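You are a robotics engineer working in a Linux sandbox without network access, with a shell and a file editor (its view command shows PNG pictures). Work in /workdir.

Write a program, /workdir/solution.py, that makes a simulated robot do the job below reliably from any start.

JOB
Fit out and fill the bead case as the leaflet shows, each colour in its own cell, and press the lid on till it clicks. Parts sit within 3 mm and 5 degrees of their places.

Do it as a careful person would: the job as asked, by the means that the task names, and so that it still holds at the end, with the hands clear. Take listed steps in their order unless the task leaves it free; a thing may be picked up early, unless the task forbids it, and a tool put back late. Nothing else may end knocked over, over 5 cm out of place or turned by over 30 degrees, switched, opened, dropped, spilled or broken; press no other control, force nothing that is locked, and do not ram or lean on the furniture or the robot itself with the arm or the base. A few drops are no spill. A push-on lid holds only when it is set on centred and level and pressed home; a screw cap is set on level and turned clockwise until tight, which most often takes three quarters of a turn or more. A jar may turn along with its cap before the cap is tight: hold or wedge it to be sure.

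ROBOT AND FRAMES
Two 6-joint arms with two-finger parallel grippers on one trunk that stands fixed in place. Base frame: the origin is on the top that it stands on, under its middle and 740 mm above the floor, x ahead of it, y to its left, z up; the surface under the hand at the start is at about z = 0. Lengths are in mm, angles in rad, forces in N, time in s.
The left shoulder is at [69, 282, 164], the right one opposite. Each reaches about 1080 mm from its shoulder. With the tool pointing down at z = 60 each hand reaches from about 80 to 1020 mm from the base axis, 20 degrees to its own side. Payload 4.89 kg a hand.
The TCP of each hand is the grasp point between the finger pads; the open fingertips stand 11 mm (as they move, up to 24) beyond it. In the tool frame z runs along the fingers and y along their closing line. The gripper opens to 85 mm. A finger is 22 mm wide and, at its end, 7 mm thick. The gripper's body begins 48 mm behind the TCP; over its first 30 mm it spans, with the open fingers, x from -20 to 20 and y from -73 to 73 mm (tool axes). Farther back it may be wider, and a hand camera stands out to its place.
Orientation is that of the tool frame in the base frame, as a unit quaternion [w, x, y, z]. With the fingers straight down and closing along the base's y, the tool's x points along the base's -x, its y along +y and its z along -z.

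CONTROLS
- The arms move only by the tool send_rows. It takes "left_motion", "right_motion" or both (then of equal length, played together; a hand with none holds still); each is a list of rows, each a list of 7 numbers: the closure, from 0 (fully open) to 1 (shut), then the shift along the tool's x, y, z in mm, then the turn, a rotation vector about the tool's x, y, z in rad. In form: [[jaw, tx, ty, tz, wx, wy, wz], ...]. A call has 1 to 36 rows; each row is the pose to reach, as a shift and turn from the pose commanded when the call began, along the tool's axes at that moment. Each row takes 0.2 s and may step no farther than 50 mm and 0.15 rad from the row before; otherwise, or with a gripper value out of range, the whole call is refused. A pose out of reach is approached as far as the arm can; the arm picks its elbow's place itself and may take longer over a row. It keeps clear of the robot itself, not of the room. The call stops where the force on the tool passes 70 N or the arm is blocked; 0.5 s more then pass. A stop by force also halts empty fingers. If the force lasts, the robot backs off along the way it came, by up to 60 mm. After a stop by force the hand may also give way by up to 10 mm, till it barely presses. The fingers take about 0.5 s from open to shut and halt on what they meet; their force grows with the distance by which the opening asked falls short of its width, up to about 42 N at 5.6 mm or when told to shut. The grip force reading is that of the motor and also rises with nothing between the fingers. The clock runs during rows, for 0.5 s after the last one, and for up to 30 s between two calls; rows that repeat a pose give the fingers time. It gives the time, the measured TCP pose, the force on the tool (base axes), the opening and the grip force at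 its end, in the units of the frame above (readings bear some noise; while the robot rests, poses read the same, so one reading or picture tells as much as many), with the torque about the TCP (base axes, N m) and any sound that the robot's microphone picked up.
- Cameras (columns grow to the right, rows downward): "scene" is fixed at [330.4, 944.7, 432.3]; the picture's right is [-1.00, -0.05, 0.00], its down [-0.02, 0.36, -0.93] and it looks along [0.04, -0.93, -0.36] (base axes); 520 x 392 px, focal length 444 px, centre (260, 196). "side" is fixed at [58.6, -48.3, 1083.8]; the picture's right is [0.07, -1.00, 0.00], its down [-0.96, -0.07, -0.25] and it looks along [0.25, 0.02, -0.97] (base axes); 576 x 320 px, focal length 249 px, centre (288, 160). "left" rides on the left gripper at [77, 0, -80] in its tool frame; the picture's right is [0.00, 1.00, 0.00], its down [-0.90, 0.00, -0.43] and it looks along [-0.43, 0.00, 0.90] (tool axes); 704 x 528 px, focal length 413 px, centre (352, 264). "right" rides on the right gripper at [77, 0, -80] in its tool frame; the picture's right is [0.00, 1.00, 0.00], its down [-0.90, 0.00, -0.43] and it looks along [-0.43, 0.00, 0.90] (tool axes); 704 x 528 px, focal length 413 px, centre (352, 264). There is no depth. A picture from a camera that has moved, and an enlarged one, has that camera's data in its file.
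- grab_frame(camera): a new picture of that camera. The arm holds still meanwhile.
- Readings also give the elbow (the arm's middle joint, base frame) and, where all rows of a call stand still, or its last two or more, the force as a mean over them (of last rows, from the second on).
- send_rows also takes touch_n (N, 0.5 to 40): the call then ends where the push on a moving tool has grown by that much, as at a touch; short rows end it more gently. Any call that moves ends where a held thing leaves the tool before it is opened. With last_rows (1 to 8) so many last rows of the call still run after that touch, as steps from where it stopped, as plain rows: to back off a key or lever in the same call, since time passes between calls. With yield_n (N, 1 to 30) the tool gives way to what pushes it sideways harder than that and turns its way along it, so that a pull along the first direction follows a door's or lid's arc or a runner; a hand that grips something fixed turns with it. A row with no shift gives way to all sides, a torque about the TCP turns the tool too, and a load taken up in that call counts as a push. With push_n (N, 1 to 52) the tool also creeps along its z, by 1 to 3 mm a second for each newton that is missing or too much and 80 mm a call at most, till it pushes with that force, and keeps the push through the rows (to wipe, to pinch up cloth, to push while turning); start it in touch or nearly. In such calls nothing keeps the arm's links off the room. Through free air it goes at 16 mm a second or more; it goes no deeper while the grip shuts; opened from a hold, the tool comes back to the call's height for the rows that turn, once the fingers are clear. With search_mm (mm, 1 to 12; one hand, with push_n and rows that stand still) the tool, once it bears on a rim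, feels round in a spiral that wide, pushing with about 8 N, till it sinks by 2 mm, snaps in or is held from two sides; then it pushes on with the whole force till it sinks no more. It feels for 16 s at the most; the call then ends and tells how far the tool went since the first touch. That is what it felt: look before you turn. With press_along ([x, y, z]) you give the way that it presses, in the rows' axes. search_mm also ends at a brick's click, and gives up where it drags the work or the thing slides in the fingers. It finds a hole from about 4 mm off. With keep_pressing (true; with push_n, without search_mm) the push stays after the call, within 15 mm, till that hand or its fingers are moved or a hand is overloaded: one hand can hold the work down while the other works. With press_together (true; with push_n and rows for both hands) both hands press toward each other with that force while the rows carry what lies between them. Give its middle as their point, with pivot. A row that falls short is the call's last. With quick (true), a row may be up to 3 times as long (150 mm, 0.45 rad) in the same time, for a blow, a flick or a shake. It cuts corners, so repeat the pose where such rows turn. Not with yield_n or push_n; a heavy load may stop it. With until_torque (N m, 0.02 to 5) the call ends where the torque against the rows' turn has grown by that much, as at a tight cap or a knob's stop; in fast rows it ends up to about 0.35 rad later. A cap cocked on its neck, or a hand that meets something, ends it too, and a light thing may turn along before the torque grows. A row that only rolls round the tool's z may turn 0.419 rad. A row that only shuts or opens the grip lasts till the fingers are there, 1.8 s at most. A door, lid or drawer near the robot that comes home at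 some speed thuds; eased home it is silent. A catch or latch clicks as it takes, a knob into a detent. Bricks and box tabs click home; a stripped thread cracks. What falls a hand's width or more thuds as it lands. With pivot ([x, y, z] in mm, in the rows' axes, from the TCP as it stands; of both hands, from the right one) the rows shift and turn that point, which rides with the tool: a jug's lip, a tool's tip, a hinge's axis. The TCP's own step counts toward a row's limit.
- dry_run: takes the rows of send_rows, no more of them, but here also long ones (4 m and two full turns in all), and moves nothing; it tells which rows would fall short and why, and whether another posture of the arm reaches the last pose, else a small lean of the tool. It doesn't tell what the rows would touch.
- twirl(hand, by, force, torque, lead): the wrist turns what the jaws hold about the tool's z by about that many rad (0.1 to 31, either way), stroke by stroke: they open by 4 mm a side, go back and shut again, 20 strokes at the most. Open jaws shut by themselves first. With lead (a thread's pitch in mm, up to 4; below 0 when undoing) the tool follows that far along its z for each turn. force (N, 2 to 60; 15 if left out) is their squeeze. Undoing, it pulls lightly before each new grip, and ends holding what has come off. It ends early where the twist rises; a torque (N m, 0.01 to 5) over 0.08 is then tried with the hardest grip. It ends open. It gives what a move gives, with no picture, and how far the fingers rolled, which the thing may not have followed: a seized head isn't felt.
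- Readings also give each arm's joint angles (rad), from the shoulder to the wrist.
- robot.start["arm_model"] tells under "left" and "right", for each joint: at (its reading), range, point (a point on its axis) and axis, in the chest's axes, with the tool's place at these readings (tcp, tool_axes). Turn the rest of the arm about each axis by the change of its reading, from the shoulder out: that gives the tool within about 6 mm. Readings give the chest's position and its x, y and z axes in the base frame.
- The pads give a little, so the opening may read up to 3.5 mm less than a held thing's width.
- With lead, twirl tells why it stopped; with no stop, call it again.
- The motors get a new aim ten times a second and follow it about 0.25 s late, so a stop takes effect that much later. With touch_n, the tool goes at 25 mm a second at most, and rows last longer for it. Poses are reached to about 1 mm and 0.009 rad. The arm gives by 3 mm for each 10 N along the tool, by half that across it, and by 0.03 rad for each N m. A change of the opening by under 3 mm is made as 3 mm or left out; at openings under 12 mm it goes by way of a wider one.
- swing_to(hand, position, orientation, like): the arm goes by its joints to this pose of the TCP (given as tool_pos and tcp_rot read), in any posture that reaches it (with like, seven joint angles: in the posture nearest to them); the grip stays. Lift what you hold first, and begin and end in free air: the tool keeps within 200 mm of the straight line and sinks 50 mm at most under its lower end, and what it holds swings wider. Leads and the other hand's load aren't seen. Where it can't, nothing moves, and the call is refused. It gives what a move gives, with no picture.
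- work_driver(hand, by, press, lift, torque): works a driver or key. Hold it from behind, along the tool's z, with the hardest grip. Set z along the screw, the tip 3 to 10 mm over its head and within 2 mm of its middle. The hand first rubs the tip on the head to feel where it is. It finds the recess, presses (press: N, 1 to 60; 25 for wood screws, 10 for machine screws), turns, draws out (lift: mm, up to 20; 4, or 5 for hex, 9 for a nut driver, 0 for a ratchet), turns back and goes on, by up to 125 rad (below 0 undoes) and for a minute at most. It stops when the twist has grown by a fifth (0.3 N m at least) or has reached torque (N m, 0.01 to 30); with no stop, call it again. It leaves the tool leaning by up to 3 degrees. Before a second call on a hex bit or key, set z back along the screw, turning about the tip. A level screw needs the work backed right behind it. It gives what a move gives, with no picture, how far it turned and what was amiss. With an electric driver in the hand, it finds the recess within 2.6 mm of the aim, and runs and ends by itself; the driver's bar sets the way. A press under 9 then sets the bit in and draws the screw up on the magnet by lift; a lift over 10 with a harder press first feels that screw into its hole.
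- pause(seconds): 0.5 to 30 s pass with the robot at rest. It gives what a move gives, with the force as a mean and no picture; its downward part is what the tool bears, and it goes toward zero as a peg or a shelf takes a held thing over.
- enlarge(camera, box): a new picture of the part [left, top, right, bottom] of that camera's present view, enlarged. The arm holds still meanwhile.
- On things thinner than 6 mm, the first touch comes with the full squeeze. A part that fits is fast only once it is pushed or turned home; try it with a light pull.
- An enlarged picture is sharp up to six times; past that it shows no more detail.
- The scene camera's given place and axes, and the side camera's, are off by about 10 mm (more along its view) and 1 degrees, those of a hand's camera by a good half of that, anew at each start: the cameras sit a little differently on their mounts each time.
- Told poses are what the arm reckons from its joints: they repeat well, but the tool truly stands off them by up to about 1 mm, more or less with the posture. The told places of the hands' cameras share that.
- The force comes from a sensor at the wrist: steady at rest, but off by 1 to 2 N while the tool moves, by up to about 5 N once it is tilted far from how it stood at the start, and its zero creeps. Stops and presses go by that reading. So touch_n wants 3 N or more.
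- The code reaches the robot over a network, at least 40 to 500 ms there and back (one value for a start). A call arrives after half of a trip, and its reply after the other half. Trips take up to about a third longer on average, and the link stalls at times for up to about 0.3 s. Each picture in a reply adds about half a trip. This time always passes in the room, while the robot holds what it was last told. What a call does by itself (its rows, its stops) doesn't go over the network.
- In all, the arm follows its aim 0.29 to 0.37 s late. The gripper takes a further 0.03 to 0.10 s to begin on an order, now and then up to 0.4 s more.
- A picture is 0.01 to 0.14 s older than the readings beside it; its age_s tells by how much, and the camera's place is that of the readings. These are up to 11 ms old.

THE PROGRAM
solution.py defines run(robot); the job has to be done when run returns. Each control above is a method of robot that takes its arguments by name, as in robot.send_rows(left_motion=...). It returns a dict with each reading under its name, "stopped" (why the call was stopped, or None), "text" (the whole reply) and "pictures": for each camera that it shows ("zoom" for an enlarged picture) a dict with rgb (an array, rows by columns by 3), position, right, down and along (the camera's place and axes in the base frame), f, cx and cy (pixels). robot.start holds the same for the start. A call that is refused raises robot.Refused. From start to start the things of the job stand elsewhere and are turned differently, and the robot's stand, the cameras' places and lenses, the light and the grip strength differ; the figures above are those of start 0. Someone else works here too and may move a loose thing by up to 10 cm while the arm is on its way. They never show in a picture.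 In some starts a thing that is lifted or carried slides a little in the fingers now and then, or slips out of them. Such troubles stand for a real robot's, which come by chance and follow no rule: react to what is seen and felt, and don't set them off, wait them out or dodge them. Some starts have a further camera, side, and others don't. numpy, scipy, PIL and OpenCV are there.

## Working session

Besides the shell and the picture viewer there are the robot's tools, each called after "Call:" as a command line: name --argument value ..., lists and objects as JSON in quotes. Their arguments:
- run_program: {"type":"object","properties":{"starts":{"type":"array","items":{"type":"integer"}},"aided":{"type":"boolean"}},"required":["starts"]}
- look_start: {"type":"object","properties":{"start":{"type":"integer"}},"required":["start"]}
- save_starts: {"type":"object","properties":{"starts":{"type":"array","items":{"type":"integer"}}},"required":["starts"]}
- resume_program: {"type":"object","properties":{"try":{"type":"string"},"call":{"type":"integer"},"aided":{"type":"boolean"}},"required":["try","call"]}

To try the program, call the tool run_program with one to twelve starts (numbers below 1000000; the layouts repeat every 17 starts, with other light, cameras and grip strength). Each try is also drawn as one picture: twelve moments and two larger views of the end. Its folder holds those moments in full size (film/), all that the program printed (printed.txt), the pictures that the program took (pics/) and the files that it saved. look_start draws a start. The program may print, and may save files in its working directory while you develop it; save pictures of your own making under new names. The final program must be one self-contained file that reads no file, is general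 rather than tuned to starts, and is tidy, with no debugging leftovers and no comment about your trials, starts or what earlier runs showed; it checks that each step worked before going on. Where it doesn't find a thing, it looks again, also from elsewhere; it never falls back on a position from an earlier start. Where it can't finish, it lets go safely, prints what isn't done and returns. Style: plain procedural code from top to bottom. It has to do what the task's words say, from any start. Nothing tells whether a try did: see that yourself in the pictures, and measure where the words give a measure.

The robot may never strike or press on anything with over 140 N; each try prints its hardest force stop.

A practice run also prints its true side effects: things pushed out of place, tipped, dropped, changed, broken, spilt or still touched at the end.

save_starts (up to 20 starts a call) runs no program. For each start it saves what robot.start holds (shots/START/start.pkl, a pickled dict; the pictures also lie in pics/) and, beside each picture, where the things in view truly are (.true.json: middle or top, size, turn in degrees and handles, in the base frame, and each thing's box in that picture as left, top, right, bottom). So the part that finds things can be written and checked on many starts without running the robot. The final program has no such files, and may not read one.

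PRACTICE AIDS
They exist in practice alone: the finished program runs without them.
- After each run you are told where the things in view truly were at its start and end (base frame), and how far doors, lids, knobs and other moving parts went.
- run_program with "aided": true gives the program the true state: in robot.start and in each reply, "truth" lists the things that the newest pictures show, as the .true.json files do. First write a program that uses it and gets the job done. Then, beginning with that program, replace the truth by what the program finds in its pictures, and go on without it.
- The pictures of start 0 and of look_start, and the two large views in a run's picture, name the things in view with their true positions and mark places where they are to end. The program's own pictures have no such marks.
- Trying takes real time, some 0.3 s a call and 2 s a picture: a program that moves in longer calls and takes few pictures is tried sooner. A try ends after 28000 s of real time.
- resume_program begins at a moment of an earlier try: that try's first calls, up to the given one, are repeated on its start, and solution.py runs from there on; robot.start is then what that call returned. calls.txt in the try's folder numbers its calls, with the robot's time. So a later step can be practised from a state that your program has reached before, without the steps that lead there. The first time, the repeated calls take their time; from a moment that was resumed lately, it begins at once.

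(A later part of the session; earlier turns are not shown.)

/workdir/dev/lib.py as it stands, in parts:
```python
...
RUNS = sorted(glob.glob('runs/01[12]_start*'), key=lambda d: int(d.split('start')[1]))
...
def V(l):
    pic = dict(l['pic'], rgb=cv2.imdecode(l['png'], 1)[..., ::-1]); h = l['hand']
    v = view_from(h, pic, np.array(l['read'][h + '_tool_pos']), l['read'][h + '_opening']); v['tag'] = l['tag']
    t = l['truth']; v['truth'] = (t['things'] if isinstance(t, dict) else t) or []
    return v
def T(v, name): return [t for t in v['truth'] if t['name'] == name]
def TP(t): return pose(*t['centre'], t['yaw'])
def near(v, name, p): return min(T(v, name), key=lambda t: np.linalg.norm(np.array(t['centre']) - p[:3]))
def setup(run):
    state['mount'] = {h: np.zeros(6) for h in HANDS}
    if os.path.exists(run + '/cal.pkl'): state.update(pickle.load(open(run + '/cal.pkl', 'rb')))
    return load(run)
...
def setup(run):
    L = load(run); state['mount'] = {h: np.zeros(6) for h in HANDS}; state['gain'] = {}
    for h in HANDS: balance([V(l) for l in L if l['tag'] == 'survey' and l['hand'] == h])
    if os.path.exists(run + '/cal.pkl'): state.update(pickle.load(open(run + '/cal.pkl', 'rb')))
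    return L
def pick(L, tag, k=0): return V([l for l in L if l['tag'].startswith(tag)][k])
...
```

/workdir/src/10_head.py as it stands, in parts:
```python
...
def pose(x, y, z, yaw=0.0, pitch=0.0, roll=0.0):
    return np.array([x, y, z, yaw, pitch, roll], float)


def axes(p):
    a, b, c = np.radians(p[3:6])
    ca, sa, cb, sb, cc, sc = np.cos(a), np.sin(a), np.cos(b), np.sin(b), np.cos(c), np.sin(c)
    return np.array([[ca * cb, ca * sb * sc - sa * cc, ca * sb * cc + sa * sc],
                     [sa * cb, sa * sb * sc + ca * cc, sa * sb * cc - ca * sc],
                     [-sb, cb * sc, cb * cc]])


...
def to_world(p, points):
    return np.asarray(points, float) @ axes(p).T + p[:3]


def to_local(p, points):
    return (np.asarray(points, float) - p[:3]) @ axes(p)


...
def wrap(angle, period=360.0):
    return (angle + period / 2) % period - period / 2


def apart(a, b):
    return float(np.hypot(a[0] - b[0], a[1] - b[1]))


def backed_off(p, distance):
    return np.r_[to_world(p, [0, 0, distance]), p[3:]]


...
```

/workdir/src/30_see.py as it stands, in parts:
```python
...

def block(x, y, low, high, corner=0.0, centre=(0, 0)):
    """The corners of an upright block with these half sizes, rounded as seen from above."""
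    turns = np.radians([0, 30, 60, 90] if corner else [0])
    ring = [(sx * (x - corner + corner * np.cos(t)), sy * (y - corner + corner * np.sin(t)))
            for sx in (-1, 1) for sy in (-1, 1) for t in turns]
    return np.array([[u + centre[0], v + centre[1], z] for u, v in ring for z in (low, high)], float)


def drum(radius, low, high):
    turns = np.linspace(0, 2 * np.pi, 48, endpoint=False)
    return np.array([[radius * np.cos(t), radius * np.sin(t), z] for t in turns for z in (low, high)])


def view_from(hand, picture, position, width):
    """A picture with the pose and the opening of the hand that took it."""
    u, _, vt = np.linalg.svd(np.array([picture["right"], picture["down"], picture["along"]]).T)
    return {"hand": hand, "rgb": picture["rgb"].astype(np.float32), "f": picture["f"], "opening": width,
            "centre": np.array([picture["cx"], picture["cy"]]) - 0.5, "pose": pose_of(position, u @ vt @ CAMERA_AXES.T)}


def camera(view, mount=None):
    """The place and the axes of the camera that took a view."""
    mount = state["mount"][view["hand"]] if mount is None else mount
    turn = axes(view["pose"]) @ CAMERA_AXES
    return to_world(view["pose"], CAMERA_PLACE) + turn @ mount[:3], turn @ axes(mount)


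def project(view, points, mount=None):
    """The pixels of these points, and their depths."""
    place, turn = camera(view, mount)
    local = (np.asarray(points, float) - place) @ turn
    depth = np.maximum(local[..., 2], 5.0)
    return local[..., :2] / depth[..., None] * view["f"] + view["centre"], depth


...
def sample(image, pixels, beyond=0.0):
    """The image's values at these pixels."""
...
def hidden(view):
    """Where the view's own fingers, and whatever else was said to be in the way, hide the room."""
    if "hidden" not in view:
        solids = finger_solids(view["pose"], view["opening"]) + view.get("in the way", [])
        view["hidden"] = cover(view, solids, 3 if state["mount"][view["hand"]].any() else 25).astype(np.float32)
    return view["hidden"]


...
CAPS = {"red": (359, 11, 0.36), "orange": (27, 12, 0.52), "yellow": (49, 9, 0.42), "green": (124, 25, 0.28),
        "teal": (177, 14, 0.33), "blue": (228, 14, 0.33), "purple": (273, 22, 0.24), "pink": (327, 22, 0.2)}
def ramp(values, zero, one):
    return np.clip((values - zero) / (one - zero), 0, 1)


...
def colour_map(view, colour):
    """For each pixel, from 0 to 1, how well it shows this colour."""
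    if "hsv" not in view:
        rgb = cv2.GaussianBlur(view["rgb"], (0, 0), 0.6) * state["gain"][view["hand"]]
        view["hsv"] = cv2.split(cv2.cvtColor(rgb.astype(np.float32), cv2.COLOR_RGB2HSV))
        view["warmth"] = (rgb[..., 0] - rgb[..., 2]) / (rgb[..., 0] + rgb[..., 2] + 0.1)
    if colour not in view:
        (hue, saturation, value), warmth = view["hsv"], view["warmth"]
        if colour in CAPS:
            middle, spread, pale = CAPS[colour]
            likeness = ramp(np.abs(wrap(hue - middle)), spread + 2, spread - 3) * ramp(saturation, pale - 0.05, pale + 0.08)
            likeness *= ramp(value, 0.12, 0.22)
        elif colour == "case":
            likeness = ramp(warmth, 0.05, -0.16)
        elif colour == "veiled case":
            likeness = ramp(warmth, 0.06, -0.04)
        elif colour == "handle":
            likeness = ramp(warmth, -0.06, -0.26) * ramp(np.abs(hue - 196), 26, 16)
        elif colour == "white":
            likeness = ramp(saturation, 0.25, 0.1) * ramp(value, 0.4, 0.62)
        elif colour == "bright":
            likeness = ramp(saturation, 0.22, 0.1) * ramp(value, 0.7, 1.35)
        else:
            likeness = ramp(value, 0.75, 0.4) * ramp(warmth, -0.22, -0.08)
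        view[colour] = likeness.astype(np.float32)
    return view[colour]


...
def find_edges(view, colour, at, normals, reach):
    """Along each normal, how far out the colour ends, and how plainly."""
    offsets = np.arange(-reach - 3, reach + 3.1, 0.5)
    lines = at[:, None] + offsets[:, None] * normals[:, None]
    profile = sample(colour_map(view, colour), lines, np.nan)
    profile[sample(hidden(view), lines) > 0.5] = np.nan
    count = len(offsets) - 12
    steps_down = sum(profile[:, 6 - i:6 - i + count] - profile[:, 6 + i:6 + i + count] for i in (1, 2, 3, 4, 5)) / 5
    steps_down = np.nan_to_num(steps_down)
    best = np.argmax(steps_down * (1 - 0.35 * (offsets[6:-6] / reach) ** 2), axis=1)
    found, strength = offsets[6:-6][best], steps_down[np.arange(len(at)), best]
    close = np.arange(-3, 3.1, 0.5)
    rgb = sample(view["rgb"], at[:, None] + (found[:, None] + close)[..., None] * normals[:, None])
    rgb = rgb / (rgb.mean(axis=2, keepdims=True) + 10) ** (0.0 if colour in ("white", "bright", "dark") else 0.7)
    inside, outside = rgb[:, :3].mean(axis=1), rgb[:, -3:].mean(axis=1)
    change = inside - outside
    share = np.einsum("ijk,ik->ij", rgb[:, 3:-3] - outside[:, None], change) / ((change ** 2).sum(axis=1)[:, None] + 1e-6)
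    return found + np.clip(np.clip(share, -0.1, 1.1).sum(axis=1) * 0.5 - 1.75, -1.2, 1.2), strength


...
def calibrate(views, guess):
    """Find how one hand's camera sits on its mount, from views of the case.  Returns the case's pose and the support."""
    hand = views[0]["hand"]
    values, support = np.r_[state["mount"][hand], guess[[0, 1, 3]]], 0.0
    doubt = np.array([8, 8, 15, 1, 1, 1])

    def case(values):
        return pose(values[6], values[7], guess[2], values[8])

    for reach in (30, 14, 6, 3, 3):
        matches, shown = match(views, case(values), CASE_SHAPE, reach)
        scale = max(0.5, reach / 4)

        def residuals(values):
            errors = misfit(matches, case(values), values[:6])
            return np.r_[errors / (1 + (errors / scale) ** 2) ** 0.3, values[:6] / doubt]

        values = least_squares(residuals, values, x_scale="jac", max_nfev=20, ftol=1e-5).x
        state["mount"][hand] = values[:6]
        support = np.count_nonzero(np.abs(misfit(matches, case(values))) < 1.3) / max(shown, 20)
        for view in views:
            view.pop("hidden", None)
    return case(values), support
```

```bash
cd /workdir; cat > tmp/t1.py <<'E'
exec(open('/workdir/dev/lib.py').read())
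L=setup('runs/012_start2')
v=pick(L,'cal',8)
for t in v['truth']: print(t)
E
python tmp/t1.py | cut -c1-330 | head -30
```

```text
{'name': 'bead case', 'centre': [302.0, 44.0, 26.0], 'size': [186.0, 143.0, 52.0], 'yaw': -86.0, 'tilt': 0, 'foot_top_z': [0.0, 52.0]}
{'name': 'long divider', 'centre': [405.0, 282.0, 19.0], 'size': [179.0, 3.0, 30.0], 'yaw': -93.0, 'tilt': 0, 'foot_top_z': [4.0, 34.0]}
{'name': 'long divider', 'centre': [372.0, 284.0, 19.0], 'size': [179.0, 3.0, 30.0], 'yaw': -93.0, 'tilt': 0, 'foot_top_z': [4.0, 34.0]}
{'name': 'short divider', 'centre': [273.0, 288.0, 19.0], 'size': [108.0, 3.0, 30.0], 'yaw': -93.0, 'tilt': 0, 'foot_top_z': [4.0, 34.0]}
{'name': 'short divider', 'centre': [306.0, 287.0, 19.0], 'size': [108.0, 3.0, 30.0], 'yaw': -93.0, 'tilt': 0, 'foot_top_z': [4.0, 34.0]}
{'name': 'short divider', 'centre': [339.0, 285.0, 19.0], 'size': [108.0, 3.0, 30.0], 'yaw': -93.0, 'tilt': 0, 'foot_top_z': [4.0, 34.0]}
{'name': 'bead pot', 'centre': [66.0, -209.0, 21.0], 'size': [34.0, 34.0, 42.0], 'yaw': 81.0, 'tilt': 0, 'foot_top_z': [0.0, 42.0]}
{'name': 'bead pot', 'centre': [418.0, -19.0, 21.0], 'size': [34.0, 34.0, 42.0], 'yaw': 86.0, 'tilt': 0, 'foot_top_z': [0.0, 42.0]}
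{'name': 'bead pot', 'centre': [150.0, 315.0, 21.0], 'size': [34.0, 34.0, 42.0], 'yaw': -163.0, 'tilt': 0, 'foot_top_z': [0.0, 42.0]}
{'name': 'bead pot', 'centre': [82.0, -270.0, 21.0], 'size': [34.0, 34.0, 42.0], 'yaw': -3.0, 'tilt': 0, 'foot_top_z': [0.0, 42.0]}
{'name': 'bead pot', 'centre': [182.0, 102.0, 21.0], 'size': [34.0, 34.0, 42.0], 'yaw': 113.0, 'tilt': 0, 'foot_top_z': [0.0, 42.0]}
{'name': 'bead pot', 'centre': [52.0, 164.0, 21.0], 'size': [34.0, 34.0, 42.0], 'yaw': 68.0, 'tilt': 0, 'foot_top_z': [0.0, 42.0]}
{'name': 'bead pot', 'centre': [100.0, -36.0, 21.0], 'size': [34.0, 34.0, 42.0], 'yaw': 113.0, 'tilt': 0, 'foot_top_z': [0.0, 42.0]}
{'name': 'bead pot', 'centre': [118.0, 100.0, 21.0], 'size': [34.0, 34.0, 42.0], 'yaw': 153.0, 'tilt': 0, 'foot_top_z': [0.0, 42.0]}
{'name': 'clip box', 'centre': [174.0, 195.0, 20.0], 'size': [166.0, 20.0, 40.0], 'yaw': -176.0, 'tilt': 0, 'foot_top_z': [0.0, 40.0]}
{'name': 'case lid', 'centre': [337.0, -186.0, 19.0], 'size': [193.0, 149.0, 38.0], 'yaw': -98.0, 'tilt': 0, 'foot_top_z': [0.0, 38.0]}
```

```bash
cd /workdir; cat > tmp/t1.py <<'E'
exec(open('/workdir/dev/lib.py').read())
from collections import defaultdict
S=defaultdict(list)
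for run in RUNS:
    L=setup(run)
    for l in L:
        tag=l['tag']
        if not (tag in('survey','cal') or 'divider' in tag): continue
        v=V(l); colour_map(v,'case'); F=np.dstack([v['warmth'],np.log(v['hsv'][2]+.02),v['hsv'][1]]).astype(np.float32)
        case=T(v,'bead case')
        for name,h in (('long divider',89.5),('short divider',54)):
            for t in T(v,name):
                if t['tilt']>2: continue
                p=TP(t); incase=case and apart(p,TP(case[0]))<80
                held=p[2]>25
                where=('held' if held else 'case' if incase else 'rack')+' '+('far' if tag in('survey','cal') else 'near')
                cam=to_local(p,camera(v)[0]); side=np.sign(cam[1])
                xs=np.linspace(-h+4,h-4,15)
                def at(y,z):
                    px=project(v,to_world(p,np.c_[xs,xs*0+y,xs*0+z]))[0]
                    ok=sample(hidden(v),px,1.0)<.1
                    return sample(F,px),ok
                top,ok=at(0,15); out,ok2=at(-side*6,15); face,ok3=at(side*1.5,5)
                ok&=ok2&ok3
                if ok.sum()<5: continue
                S[name,where,'top'].append(np.median(top[ok],0)); S[name,where,'top-out'].append(np.median((top-out)[ok],0))
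                if abs(cam[1])/cam[2]>.35: S[name,where,'face'].append(np.median(face[ok],0)); S[name,where,'face-out'].append(np.median((face-out)[ok],0))
for k in sorted(S):
    a=np.array(S[k]); print(*k,len(a),'warm',np.percentile(a[:,0],[5,50,95]),'logV',np.percentile(a[:,1],[5,50,95]))
E
python tmp/t1.py
```

```text
long divider case near face 173 warm [-0.18 -0.08 -0.03] logV [-1.01 -0.63 -0.15]
long divider case near face-out 173 warm [0.08 0.22 0.33] logV [-0.43  0.15  0.61]
long divider case near top 370 warm [-0.01  0.01  0.04] logV [-0.25  0.09  0.29]
long divider case near top-out 370 warm [0.24 0.3  0.37] logV [0.24 0.7  1.14]
long divider held near top 78 warm [0.01 0.04 0.07] logV [-0.25 -0.05  0.18]
long divider held near top-out 78 warm [-0.2   0.3   0.36] logV [-0.08  0.2   0.46]
long divider rack far face 100 warm [0.05 0.07 0.1 ] logV [-0.49 -0.31 -0.14]
long divider rack far face-out 100 warm [-0.2  -0.11 -0.03] logV [-0.4  -0.07  0.23]
long divider rack far top 272 warm [0.01 0.02 0.05] logV [0.   0.27 0.37]
long divider rack far top-out 272 warm [-0.25 -0.17 -0.11] logV [0.17 0.56 0.79]
long divider rack near face 3 warm [0.12 0.12 0.14] logV [-0.76 -0.72 -0.63]
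long divider rack near face-out 3 warm [-0.07 -0.06 -0.06] logV [-0.41 -0.41 -0.26]
long divider rack near top 139 warm [0.02 0.04 0.08] logV [-0.34 -0.03  0.26]
long divider rack near top-out 139 warm [-0.23 -0.15 -0.12] logV [0.21 0.43 0.76]
short divider case near face 69 warm [-0.34 -0.23 -0.13] logV [-1.59 -1.35 -1.13]
short divider case near face-out 69 warm [-0.07  0.01  0.08] logV [-0.94 -0.7  -0.28]
short divider case near top 194 warm [-0.05 -0.03 -0.01] logV [-1.22 -1.02 -0.76]
short divider case near top-out 194 warm [0.16 0.22 0.29] logV [-0.5  -0.29 -0.12]
short divider held near top 18 warm [-0.05 -0.04 -0.03] logV [-1.1  -0.97 -0.74]
short divider held near top-out 18 warm [-0.32  0.23  0.25] logV [-0.85 -0.61 -0.33]
short divider rack far face 92 warm [0.1  0.19 0.28] logV [-1.54 -1.14 -0.85]
short divider rack far face-out 92 warm [-0.18 -0.07  0.1 ] logV [-1.1  -0.87 -0.45]
short divider rack far top 456 warm [-0.01  0.03  0.11] logV [-1.06 -0.85 -0.38]
short divider rack far top-out 456 warm [-0.28 -0.21 -0.11] logV [-0.82 -0.5  -0.14]
short divider rack near face 316 warm [0.13 0.25 0.3 ] logV [-1.6  -1.39 -1.14]
short divider rack near face-out 316 warm [-0.16  0.09  0.14] logV [-1.59 -1.22 -0.82]
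short divider rack near top 570 warm [-0.04 -0.03  0.04] logV [-1.29 -0.68 -0.37]
short divider rack near top-out 570 warm [-0.28 -0.2  -0.13] logV [-0.99 -0.53 -0.2 ]
```

```bash
cd /workdir; python - <<'E'
s=open('src/30_see.py').read()
a=s.index('def block('); b=s.index('def view_from')
parts=s[a:b]
s=s[:a]+s[b:]
old=s[s.index('        elif colour == "white":'):s.index('        view[colour] = likeness')]
new='''        elif colour == "white":
            likeness = ramp(np.abs(warmth - 0.02), 0.2, 0.02) * ramp(value, 0.2, 0.75) * ramp(value, -2.0, 1.4)
        elif colour == "bright":
            likeness = ramp(saturation, 0.22, 0.1) * ramp(value, 0.7, 1.35)
        elif colour == "grey":
            likeness = ramp(np.abs(warmth), 0.2, 0.04) * ramp(value, 1.15, 0.6)
        else:
            likeness = ramp(np.log(value + 0.02), 0.0, -1.6)
'''
s=s.replace(old,new).replace('("white", "bright", "dark")','("white", "bright", "grey", "dark")').replace('CASE_SHAPE','shape_of("case", guess)')
open('src/30_see.py','w').write(s)
open('src/25_parts.py','w').write('''

# ---------------------------------------------------------------- the parts

'''+parts+'''# Half sizes.  A part's pose is that of its middle, with its x along it and its z up when it stands.
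HALF = {"case": (93, 71, 26), "long divider": (89.5, 1.5, 15), "short divider": (54, 1.5, 15),
        "pot": (17, 17, 21), "clip box": (83, 10, 20), "lid": (96.5, 74.5, 19), "rack": (48, 78, 6)}


def kind_of(name):
    return next(kind for kind in HALF if kind in name)


def shape_of(name, p):
    """The coloured solids by which a part is recognised in this pose."""
    kind = kind_of(name)
    x, y, z = HALF[kind]
    if kind == "case":
        return [("case", block(x, y, -24.5, 25.5, 3))]
    if kind == "pot":
        return [(name.split()[0], drum(17, 9, 21))]
    if kind == "clip box":
        return [("white", block(x, y - 0.5, -z + 0.5, z - 0.5))] + [
            ("bright", block(6.5, y, -z, z, centre=(side * 76.5, 0))) for side in (-1, 1)]
    if kind == "lid":
        return [("handle", block(43, 7, 10, 19))]
    colour, upright = "white" if kind == "long divider" else "grey", axes(p)[2, 2]
    if abs(upright) > 0.9:
        return [(colour, block(x, y, np.sign(upright) * (z - 0.1), np.sign(upright) * z))]
    return [(colour, block(x, y, -z, z))]
''')
E
cat > src/40_find.py <<'E'


# ---------------------------------------------------------------- finding things

def plan_view(views, colour, height, middle, size, step):
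    """How well each point of a square on a level shows a colour, over all views that see it."""
    corner = np.array([middle[0] - step * (size // 2), middle[1] - step * (size // 2), height])
    total, weight = np.zeros((2, size, size), np.float32)
    ticks = np.arange(size, dtype=np.float32)
    for view in views:
        place, turn = camera(view)
        local = np.array([turn[0] * step, turn[1] * step, (corner - place) @ turn]).T
        lens = np.array([[view["f"], 0, view["centre"][0]], [0, view["f"], view["centre"][1]], [0, 0, 1]])
        layers = np.dstack([colour_map(view, colour), np.ones_like(hidden(view))]) * (1 - hidden(view))[..., None]
        layers = cv2.warpPerspective(layers, lens @ local, (size, size), flags=cv2.INTER_LINEAR | cv2.WARP_INVERSE_MAP)
        depth = local[2, 0] * ticks + local[2, 1] * ticks[:, None] + local[2, 2]
        share = (depth > 20) * 300 / np.maximum(depth, 150)
        total += share * layers[..., 0]
        weight += share * layers[..., 1]
    return total / (weight + 0.2)


def scan(views, colour, height, half, middle, span, count=1):
    """The poses on a level where a rectangle of this colour stands out most, the best first."""
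    step = float(np.clip(half[1] / 3, 1.5, 5))
    size = 2 * int((span + half[0]) / step) + 1
    plan = plan_view(views, colour, height, middle, size, step)
    long, wide = (max(1, int(2 * length / step - 1) | 1) for length in half[:2])
    gap = 2
    best, best_yaw = np.full((2, size, size), -1, np.float32)
    stride = 180 if half[0] == half[1] else np.clip(np.degrees(half[1] / half[0]), 2, 6)
    for yaw in np.arange(0, 180, stride):
        turn = cv2.getRotationMatrix2D((size // 2, size // 2), yaw, 1)
        turned = cv2.warpAffine(plan, turn, (size, size))
        sides, ends = cv2.blur(turned, (long, 3)), cv2.blur(turned, (5, wide))
        beside = [np.roll(sides, way * (wide // 2 + gap + 1), axis=0) for way in (-1, 1)]
        beyond = [np.roll(ends, way * (long // 2 + gap + 2), axis=1) for way in (-1, 1)]
        score = cv2.blur(turned, (long, wide)) - 0.7 * np.maximum(*beside) - 0.3 * np.maximum(*beyond)
        score = cv2.warpAffine(score, turn, (size, size), flags=cv2.INTER_LINEAR | cv2.WARP_INVERSE_MAP)
        best_yaw[score > best] = yaw
        best = np.maximum(best, score)
    x, y = np.meshgrid(*[middle[i] + step * (np.arange(size) - size // 2) for i in (0, 1)])
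    best[(np.hypot(x - middle[0], y - middle[1]) > span) | (x < TABLE[0]) | (x > TABLE[1])] = -1
    found = []
    while len(found) < count and best.max() > 0.04:
        at = np.unravel_index(np.argmax(best), best.shape)
        p = pose(x[at], y[at], height, best_yaw[at])
        found.append((best[at], p))
        local = np.abs(to_local(p, np.dstack([x, y, np.full_like(x, height)])))
        best[(local[..., 0] < 1.5 * half[0]) & (local[..., 1] < half[1] + 10)] = -1
    return found


TABLE = (-30, 600)
E
cat > tmp/t2.py <<'E'
exec(open('/workdir/dev/lib.py').read())
COL=list(CAPS)
for run in RUNS:
    L=setup(run); vs=[V(l) for l in L if l['tag'] in('survey','cal')]
    tr=max((v['truth'] for v in vs),key=len); tv={'truth':tr}
    t0=time.time(); out=[]
    def show(name,res,truths,n):
        o=[]
        for i,(sc,p) in enumerate(res):
            t=min(truths,key=lambda t:apart(t,p)); d=apart(t,p)
            o.append(f"{sc:.2f}"+(f"/{d:.0f}" if d<15 else "x"))
        out.append(name+':'+' '.join(o))
    A=lambda n:[TP(t) for t in T(tv,n)]
    mid=(280,0)
    show('case',scan(vs,'case',45,(93,71),mid,520,2),A('bead case'),1)
    show('L',scan(vs,'white',34,(89.5,1.5),mid,520,3),A('long divider'),2)
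    show('S',scan(vs,'grey',34,(54,1.5),mid,520,4),A('short divider'),3)
    show('clip',scan(vs,'white',40,(83,10),mid,520,2),A('clip box'),1)
    show('lid',scan(vs,'handle',37,(43,7),mid,520,2),A('case lid'),1)
    for c,t in zip(COL,A('bead pot')): show(c[:3],scan(vs,c,41,(15,15),mid,520,2),[t],1)
    print(run[-7:],len(A('bead pot')),' | '.join(out),round(time.time()-t0))
E
python tmp/t2.py
```

```text
_start0 8 case:0.80/4 0.17x | L:0.36/3 0.31/2 0.25x | S:0.65/0 0.65/0 0.59/3 0.32x | clip:0.33/5 0.24x | lid:0.75/3 0.38x | red:0.90/4 0.29x | ora:0.90/3 0.22x | yel:0.83/2 0.28x | gre:0.86/1 0.30x | tea:0.88/3 0.39x | blu:0.91/2 0.32x | pur:0.91/1 0.31x | pin:0.80/6 0.28x 4
_start1 8 case:0.87/1 0.17x | L:0.52/4 0.49/4 0.21x | S:0.68/2 0.66/3 0.61/6 0.28x | clip:0.39/5 0.25x | lid:0.77/1 0.39x | red:0.83/2 0.25x | ora:0.89/2 0.25x | yel:0.71/6 0.23x | gre:0.90/2 0.27x | tea:0.96/2 0.37x | blu:0.92/1 0.34x | pur:0.86/1 0.41x | pin:0.90/4 0.47x 3
_start2 8 case:0.77/2 0.16x | L:0.42/4 0.40/2 0.18x | S:0.56/1 0.55/1 0.52/1 0.32x | clip:0.33/2 0.21x | lid:0.73/4 0.36x | red:0.83/4 0.28x | ora:0.90/2 0.14x | yel:0.75/7 0.20x | gre:0.67/3 0.20x | tea:0.96/4 0.35x | blu:0.82/3 0.25x | pur:0.91/1 0.33x | pin:0.95/2 0.47x 3
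_start3 8 case:0.78/2 0.17x | L:0.49/4 0.49/4 0.18x | S:0.61/0 0.60/1 0.59/1 0.26x | clip:0.33/2 0.23x | lid:0.76/7 0.41x | red:0.94/3 0.26x | ora:0.85/4 0.24x | yel:0.79/4 0.27x | gre:0.96/3 0.26x | tea:0.86/1 0.42x | blu:0.92/5 0.34x | pur:0.91/2 0.31x | pin:0.86/2 0.30x 3
_start4 8 case:0.81/4 0.13x | L:0.46/2 0.40/1 0.25x | S:0.65/2 0.64/3 0.59/2 0.31x | clip:0.35/1 0.24x | lid:0.79/3 0.42x | red:0.83/3 0.26x | ora:0.77/1 0.18x | yel:0.82/4 0.27x | gre:0.89/3 0.28x | tea:0.93/3 0.41x | blu:0.90/2 0.29x | pur:0.94/5 0.27x | pin:0.75/3 0.28x 3
_start5 8 case:0.83/1 0.17x | L:0.44/2 0.42/2 0.20x | S:0.70/2 0.68/0 0.67/2 0.41x | clip:0.32/2 0.20x | lid:0.80/2 0.38x | red:0.83/3 0.23x | ora:0.89/2 0.28x | yel:0.81/0 0.29x | gre:0.90/2 0.17x | tea:0.85/3 0.38x | blu:0.86/1 0.30x | pur:0.96/3 0.41x | pin:0.77/4 0.48x 3
_start6 8 case:0.87/1 0.13x | L:0.58/2 0.53/4 0.23x | S:0.62/2 0.62/2 0.57/2 0.32x | clip:0.30/2 0.27x | lid:0.76/2 0.45x | red:0.88/3 0.20x | ora:0.92/3 0.19x | yel:0.86/3 0.33x | gre:0.85/4 0.28x | tea:0.81/1 0.41x | blu:0.93/1 0.33x | pur:0.85/1 0.27x | pin:0.83/2 0.32x 3
_start7 8 case:0.81/1 0.17x | L:0.39/2 0.35/1 0.21x | S:0.66/2 0.66/1 0.59/2 0.33x | clip:0.33/3 0.22x | lid:0.76/4 0.38x | red:0.92/3 0.29x | ora:0.91/1 0.16x | yel:0.94/2 0.28x | gre:0.85/2 0.24x | tea:0.84/2 0.40x | blu:0.87/4 0.29x | pur:0.79/5 0.38x | pin:0.90/5 0.48x 4
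_start8 8 case:0.80/0 0.14x | L:0.43/2 0.38/4 0.21x | S:0.61/0 0.59/0 0.55/3 0.31x | clip:0.32/9 0.23x | lid:0.71/3 0.39x | red:0.82/2 0.25x | ora:0.88/4 0.27x | yel:0.84/3 0.29x | gre:0.90/1 0.25x | tea:0.86/1 0.39x | blu:0.95/1 0.30x | pur:0.88/4 0.28x | pin:0.80/1 0.26x 3
_start9 8 case:0.79/3 0.18x | L:0.40/2 0.35/2 0.22x | S:0.73/2 0.72/3 0.70/0 0.33x | clip:0.33/2 0.25x | lid:0.70/3 0.40x | red:0.79/0 0.28x | ora:0.88/1 0.25x | yel:0.95/3 0.26x | gre:0.93/2 0.30x | tea:0.90/2 0.38x | blu:0.91/3 0.30x | pur:0.87/3 0.24x | pin:0.88/3 0.24x 4
start10 8 case:0.87/2 0.16x | L:0.42/2 0.36/2 0.24x | S:0.75/2 0.74/2 0.72/2 0.25x | clip:0.32/3 0.25x | lid:0.66/2 0.44x | red:0.83/4 0.22x | ora:0.84/4 0.22x | yel:0.90/4 0.33x | gre:0.82/1 0.26x | tea:0.81/1 0.38x | blu:0.90/1 0.33x | pur:0.95/2 0.29x | pin:0.87/4 0.29x 4
start11 8 case:0.82/2 0.16x | L:0.38/1 0.35/2 0.24x | S:0.62/4 0.62/3 0.56/3 0.28x | clip:0.34/2 0.22x | lid:0.72/2 0.40x | red:0.92/3 0.28x | ora:0.89/3 0.25x | yel:0.83/2 0.30x | gre:0.82/3 0.26x | tea:0.92/4 0.42x | blu:0.87/3 0.35x | pur:0.85/3 0.27x | pin:0.74/6 0.30x 3
start12 8 case:0.87/3 0.16x | L:0.45/2 0.43/4 0.17x | S:0.63/1 0.62/2 0.60/0 0.28x | clip:0.34/2 0.19x | lid:0.75/4 0.36x | red:0.63/2 0.27x | ora:0.55/7 0.22x | yel:0.63/4 0.23x | gre:0.90/4 0.26x | tea:0.92/4 0.44x | blu:0.85/7 0.37x | pur:0.93/4 0.23x | pin:0.84/0 0.26x 4
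start13 8 case:0.81/2 0.16x | L:0.46/1 0.43/1 0.20x | S:0.77/0 0.75/2 0.72/0 0.28x | clip:0.31/4 0.24x | lid:0.77/4 0.39x | red:0.90/4 0.28x | ora:0.91/2 0.18x | yel:0.90/3 0.26x | gre:0.85/4 0.26x | tea:0.87/1 0.39x | blu:0.85/3 0.33x | pur:0.90/4 0.29x | pin:0.85/4 0.30x 4
```

```bash
cd /workdir; cat >> dev/lib.py <<'E'
NAMES={'bead case':'case','case lid':'lid'}
def things(v):
    out=[];pots=T(v,'bead pot')
    for t in v['truth']:
        if t['name']=='bead pot':
            if len(pots)==8: out.append((list(CAPS)[pots.index(t)]+' pot',t))
        elif t['name'] in('bead case','case lid','long divider','short divider','clip box'): out.append((NAMES.get(t['name'],t['name']),t))
    return out
def err(name,p,t):
    q=TP(t); 
    if 'pot' in name: q[3]=p[3]
    return np.r_[to_local(q,p[:3]),wrap(p[3]-q[3],180),p[4],p[5]]
def stats(S):
    for k in sorted(S):
        a=np.array(S[k]); print(k,len(a),'mean',a[:,:-1].mean(0),'sd',a[:,:-1].std(0),'max',np.abs(a[:,:-1]).max(0),'sup',np.percentile(a[:,-1],[0,5,50]))
from collections import defaultdict
rng=np.random.default_rng(0)
E
cat > tmp/t3.py <<'E'
exec(open('/workdir/dev/lib.py').read())
S=defaultdict(list); t0=time.time()
for run in RUNS:
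    L=setup(run); vs=[V(l) for l in L if l['tag'] in('survey','cal')]
    tv=max(vs,key=lambda v:len(v['truth']))
    for name,t in things(tv):
        g=TP(t)+np.r_[rng.normal(0,1.5,2),0,rng.normal(0,.7),0,0]
        p,s=fit(vs,shape_of(name,g),g,(6,6,3,0 if 'pot' in name else 3,0,0),(7,4,3))
        S[kind_of(name)].append(np.r_[err(name,p,t)[:4],s])
stats(S); print(time.time()-t0)
E
python tmp/t3.py
```

```text
case 14 mean [ 0.09  0.67  0.03 -0.05] sd [0.38 0.53 0.1  0.27] max [0.93 1.7  0.31 0.5 ] sup [0.71 0.82 0.95]
clip box 14 mean [ 0.02  0.38 -0.58 -0.05] sd [0.28 0.89 0.38 0.31] max [0.62 2.01 1.09 0.46] sup [0.32 0.36 0.46]
lid 14 mean [ 0.19 -0.08 -1.19  0.13] sd [0.66 0.5  1.2  0.38] max [1.87 1.23 2.59 0.79] sup [0.55 0.58 0.69]
long divider 28 mean [ 1.25 -0.04  0.15  0.1 ] sd [0.62 0.41 0.57 0.29] max [2.24 1.22 1.43 0.65] sup [0.66 0.7  0.82]
pot 112 mean [ 0.03  0.07 -0.31  0.  ] sd [0.66 0.62 0.78 0.  ] max [2.01 1.43 2.73 0.  ] sup [0.56 0.6  0.73]
short divider 42 mean [ 0.62  0.04 -0.42  0.17] sd [0.69 0.38 0.86 0.32] max [2.11 1.18 3.55 0.81] sup [0.81 0.83 0.94]
31.631895780563354
```

```bash
cd /workdir; cat > tmp/t4.py <<'E'
exec(open('/workdir/dev/lib.py').read())
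S=defaultdict(list); t0=time.time(); BAD=[]
TN={'long divider':'long divider','short divider':'short divider','bead pot':'pot','clip box':'clip box','case lid':'lid'}
def capcolour(v,p):
    px=project(v,to_world(p,drum(10,21,21)))[0]
    return max(CAPS,key=lambda c:sample(colour_map(v,c),px).mean())
for run in RUNS:
    L=setup(run)
    for i,l in enumerate(L):
        w=l['tag'].split(' ',1)
        if w[0]!='near': continue
        v=V(l); h=V(L[i-1]); tn=w[1]
        t=near(v,tn,backed_off(v['pose'],-45)); 
        if t['tilt']>1 or apart(TP(t),TP(near(h,tn,TP(t))))>1 or np.linalg.norm(to_local(v['pose'],t['centre'])[:2])>30: continue
        name=TN[tn] if tn!='bead pot' else capcolour(v,TP(t))+' pot'
        g=TP(t)+np.r_[rng.normal(0,1,2),0,rng.normal(0,.5),0,0]
        for key,views in (('hover',[h]),('near',[v]),('both',[h,v])):
            p,s=fit(views,shape_of(name,g),g,(4,4,0,0 if 'pot' in name else 2,0,0),(12,5,3))
            e=err(name,p,t)
            if 'pot' in name: e[:3]=(p[:3]-TP(t)[:3])@axes(v['pose']*[1,1,1,1,0,0])
            elif abs(wrap(t['yaw']-v['pose'][3]))>90: e[:2]*=-1
            S[kind_of(name),key].append(np.r_[e[[0,1,3]],s])
            if np.abs(e[:2]).max()>2.2 or s<.3: print(run,i,key,name,e[:4],round(s,2))
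stats(S); print(time.time()-t0)
E
python tmp/t4.py
```

```text
runs/011_start1 56 hover short divider [ 2.29 -0.32  0.    0.56] 0.94
runs/012_start8 80 near yellow pot [-0.63 -1.26  0.    0.  ] 0.27
runs/012_start10 40 both short divider [-5.69 -0.33  0.   -0.23] 0.68
runs/012_start12 40 near short divider [-2.54  0.39  0.    0.32] 0.98
runs/012_start12 40 both short divider [-2.25  0.35  0.    0.31] 0.98
('clip box', 'both') 14 mean [ 0.1  -0.09 -0.11] sd [0.39 0.62 0.31] max [0.86 1.28 0.58] sup [0.7  0.72 0.78]
('clip box', 'hover') 14 mean [ 0.04 -0.11 -0.1 ] sd [0.44 0.68 0.29] max [0.84 1.25 0.56] sup [0.75 0.75 0.83]
('clip box', 'near') 14 mean [ 0.15 -0.09 -0.1 ] sd [0.41 0.59 0.31] max [0.95 1.3  0.55] sup [0.67 0.71 0.77]
('lid', 'both') 15 mean [ 0.73  0.17 -0.03] sd [0.51 0.68 0.54] max [1.44 1.68 1.22] sup [0.43 0.44 0.48]
('lid', 'hover') 15 mean [0.41 0.14 0.13] sd [0.53 0.59 0.42] max [1.29 1.39 1.18] sup [0.47 0.47 0.51]
('lid', 'near') 15 mean [0.8  0.26 0.26] sd [0.58 0.6  0.5 ] max [1.76 1.9  1.27] sup [0.41 0.41 0.46]
('long divider', 'both') 27 mean [-0.11 -0.19  0.05] sd [0.67 0.41 0.25] max [1.67 1.   0.54] sup [0.79 0.84 0.97]
('long divider', 'hover') 27 mean [-0.05 -0.14  0.05] sd [0.66 0.43 0.26] max [1.86 1.01 0.53] sup [0.96 0.96 0.98]
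('long divider', 'near') 27 mean [-0.54 -0.22  0.05] sd [0.85 0.41 0.26] max [2.11 0.98 0.55] sup [0.75 0.79 0.97]
('pot', 'both') 142 mean [ 0.47 -0.03  0.  ] sd [0.62 0.51 0.  ] max [1.79 1.54 0.  ] sup [0.37 0.43 0.54]
('pot', 'hover') 142 mean [ 0.44 -0.04  0.  ] sd [0.59 0.51 0.  ] max [1.6  1.36 0.  ] sup [0.41 0.49 0.6 ]
('pot', 'near') 142 mean [ 0.5  -0.04  0.  ] sd [0.67 0.52 0.  ] max [2.01 1.56 0.  ] sup [0.27 0.41 0.52]
('short divider', 'both') 42 mean [-0.69 -0.32  0.08] sd [0.92 0.41 0.2 ] max [5.69 1.57 0.53] sup [0.68 0.79 0.93]
('short divider', 'hover') 42 mean [-0.34 -0.38  0.14] sd [0.73 0.42 0.22] max [2.29 1.63 0.56] sup [0.72 0.81 0.95]
('short divider', 'near') 42 mean [-0.63 -0.29  0.06] sd [0.57 0.42 0.2 ] max [2.54 1.55 0.53] sup [0.77 0.83 0.95]
26.62747025489807
```

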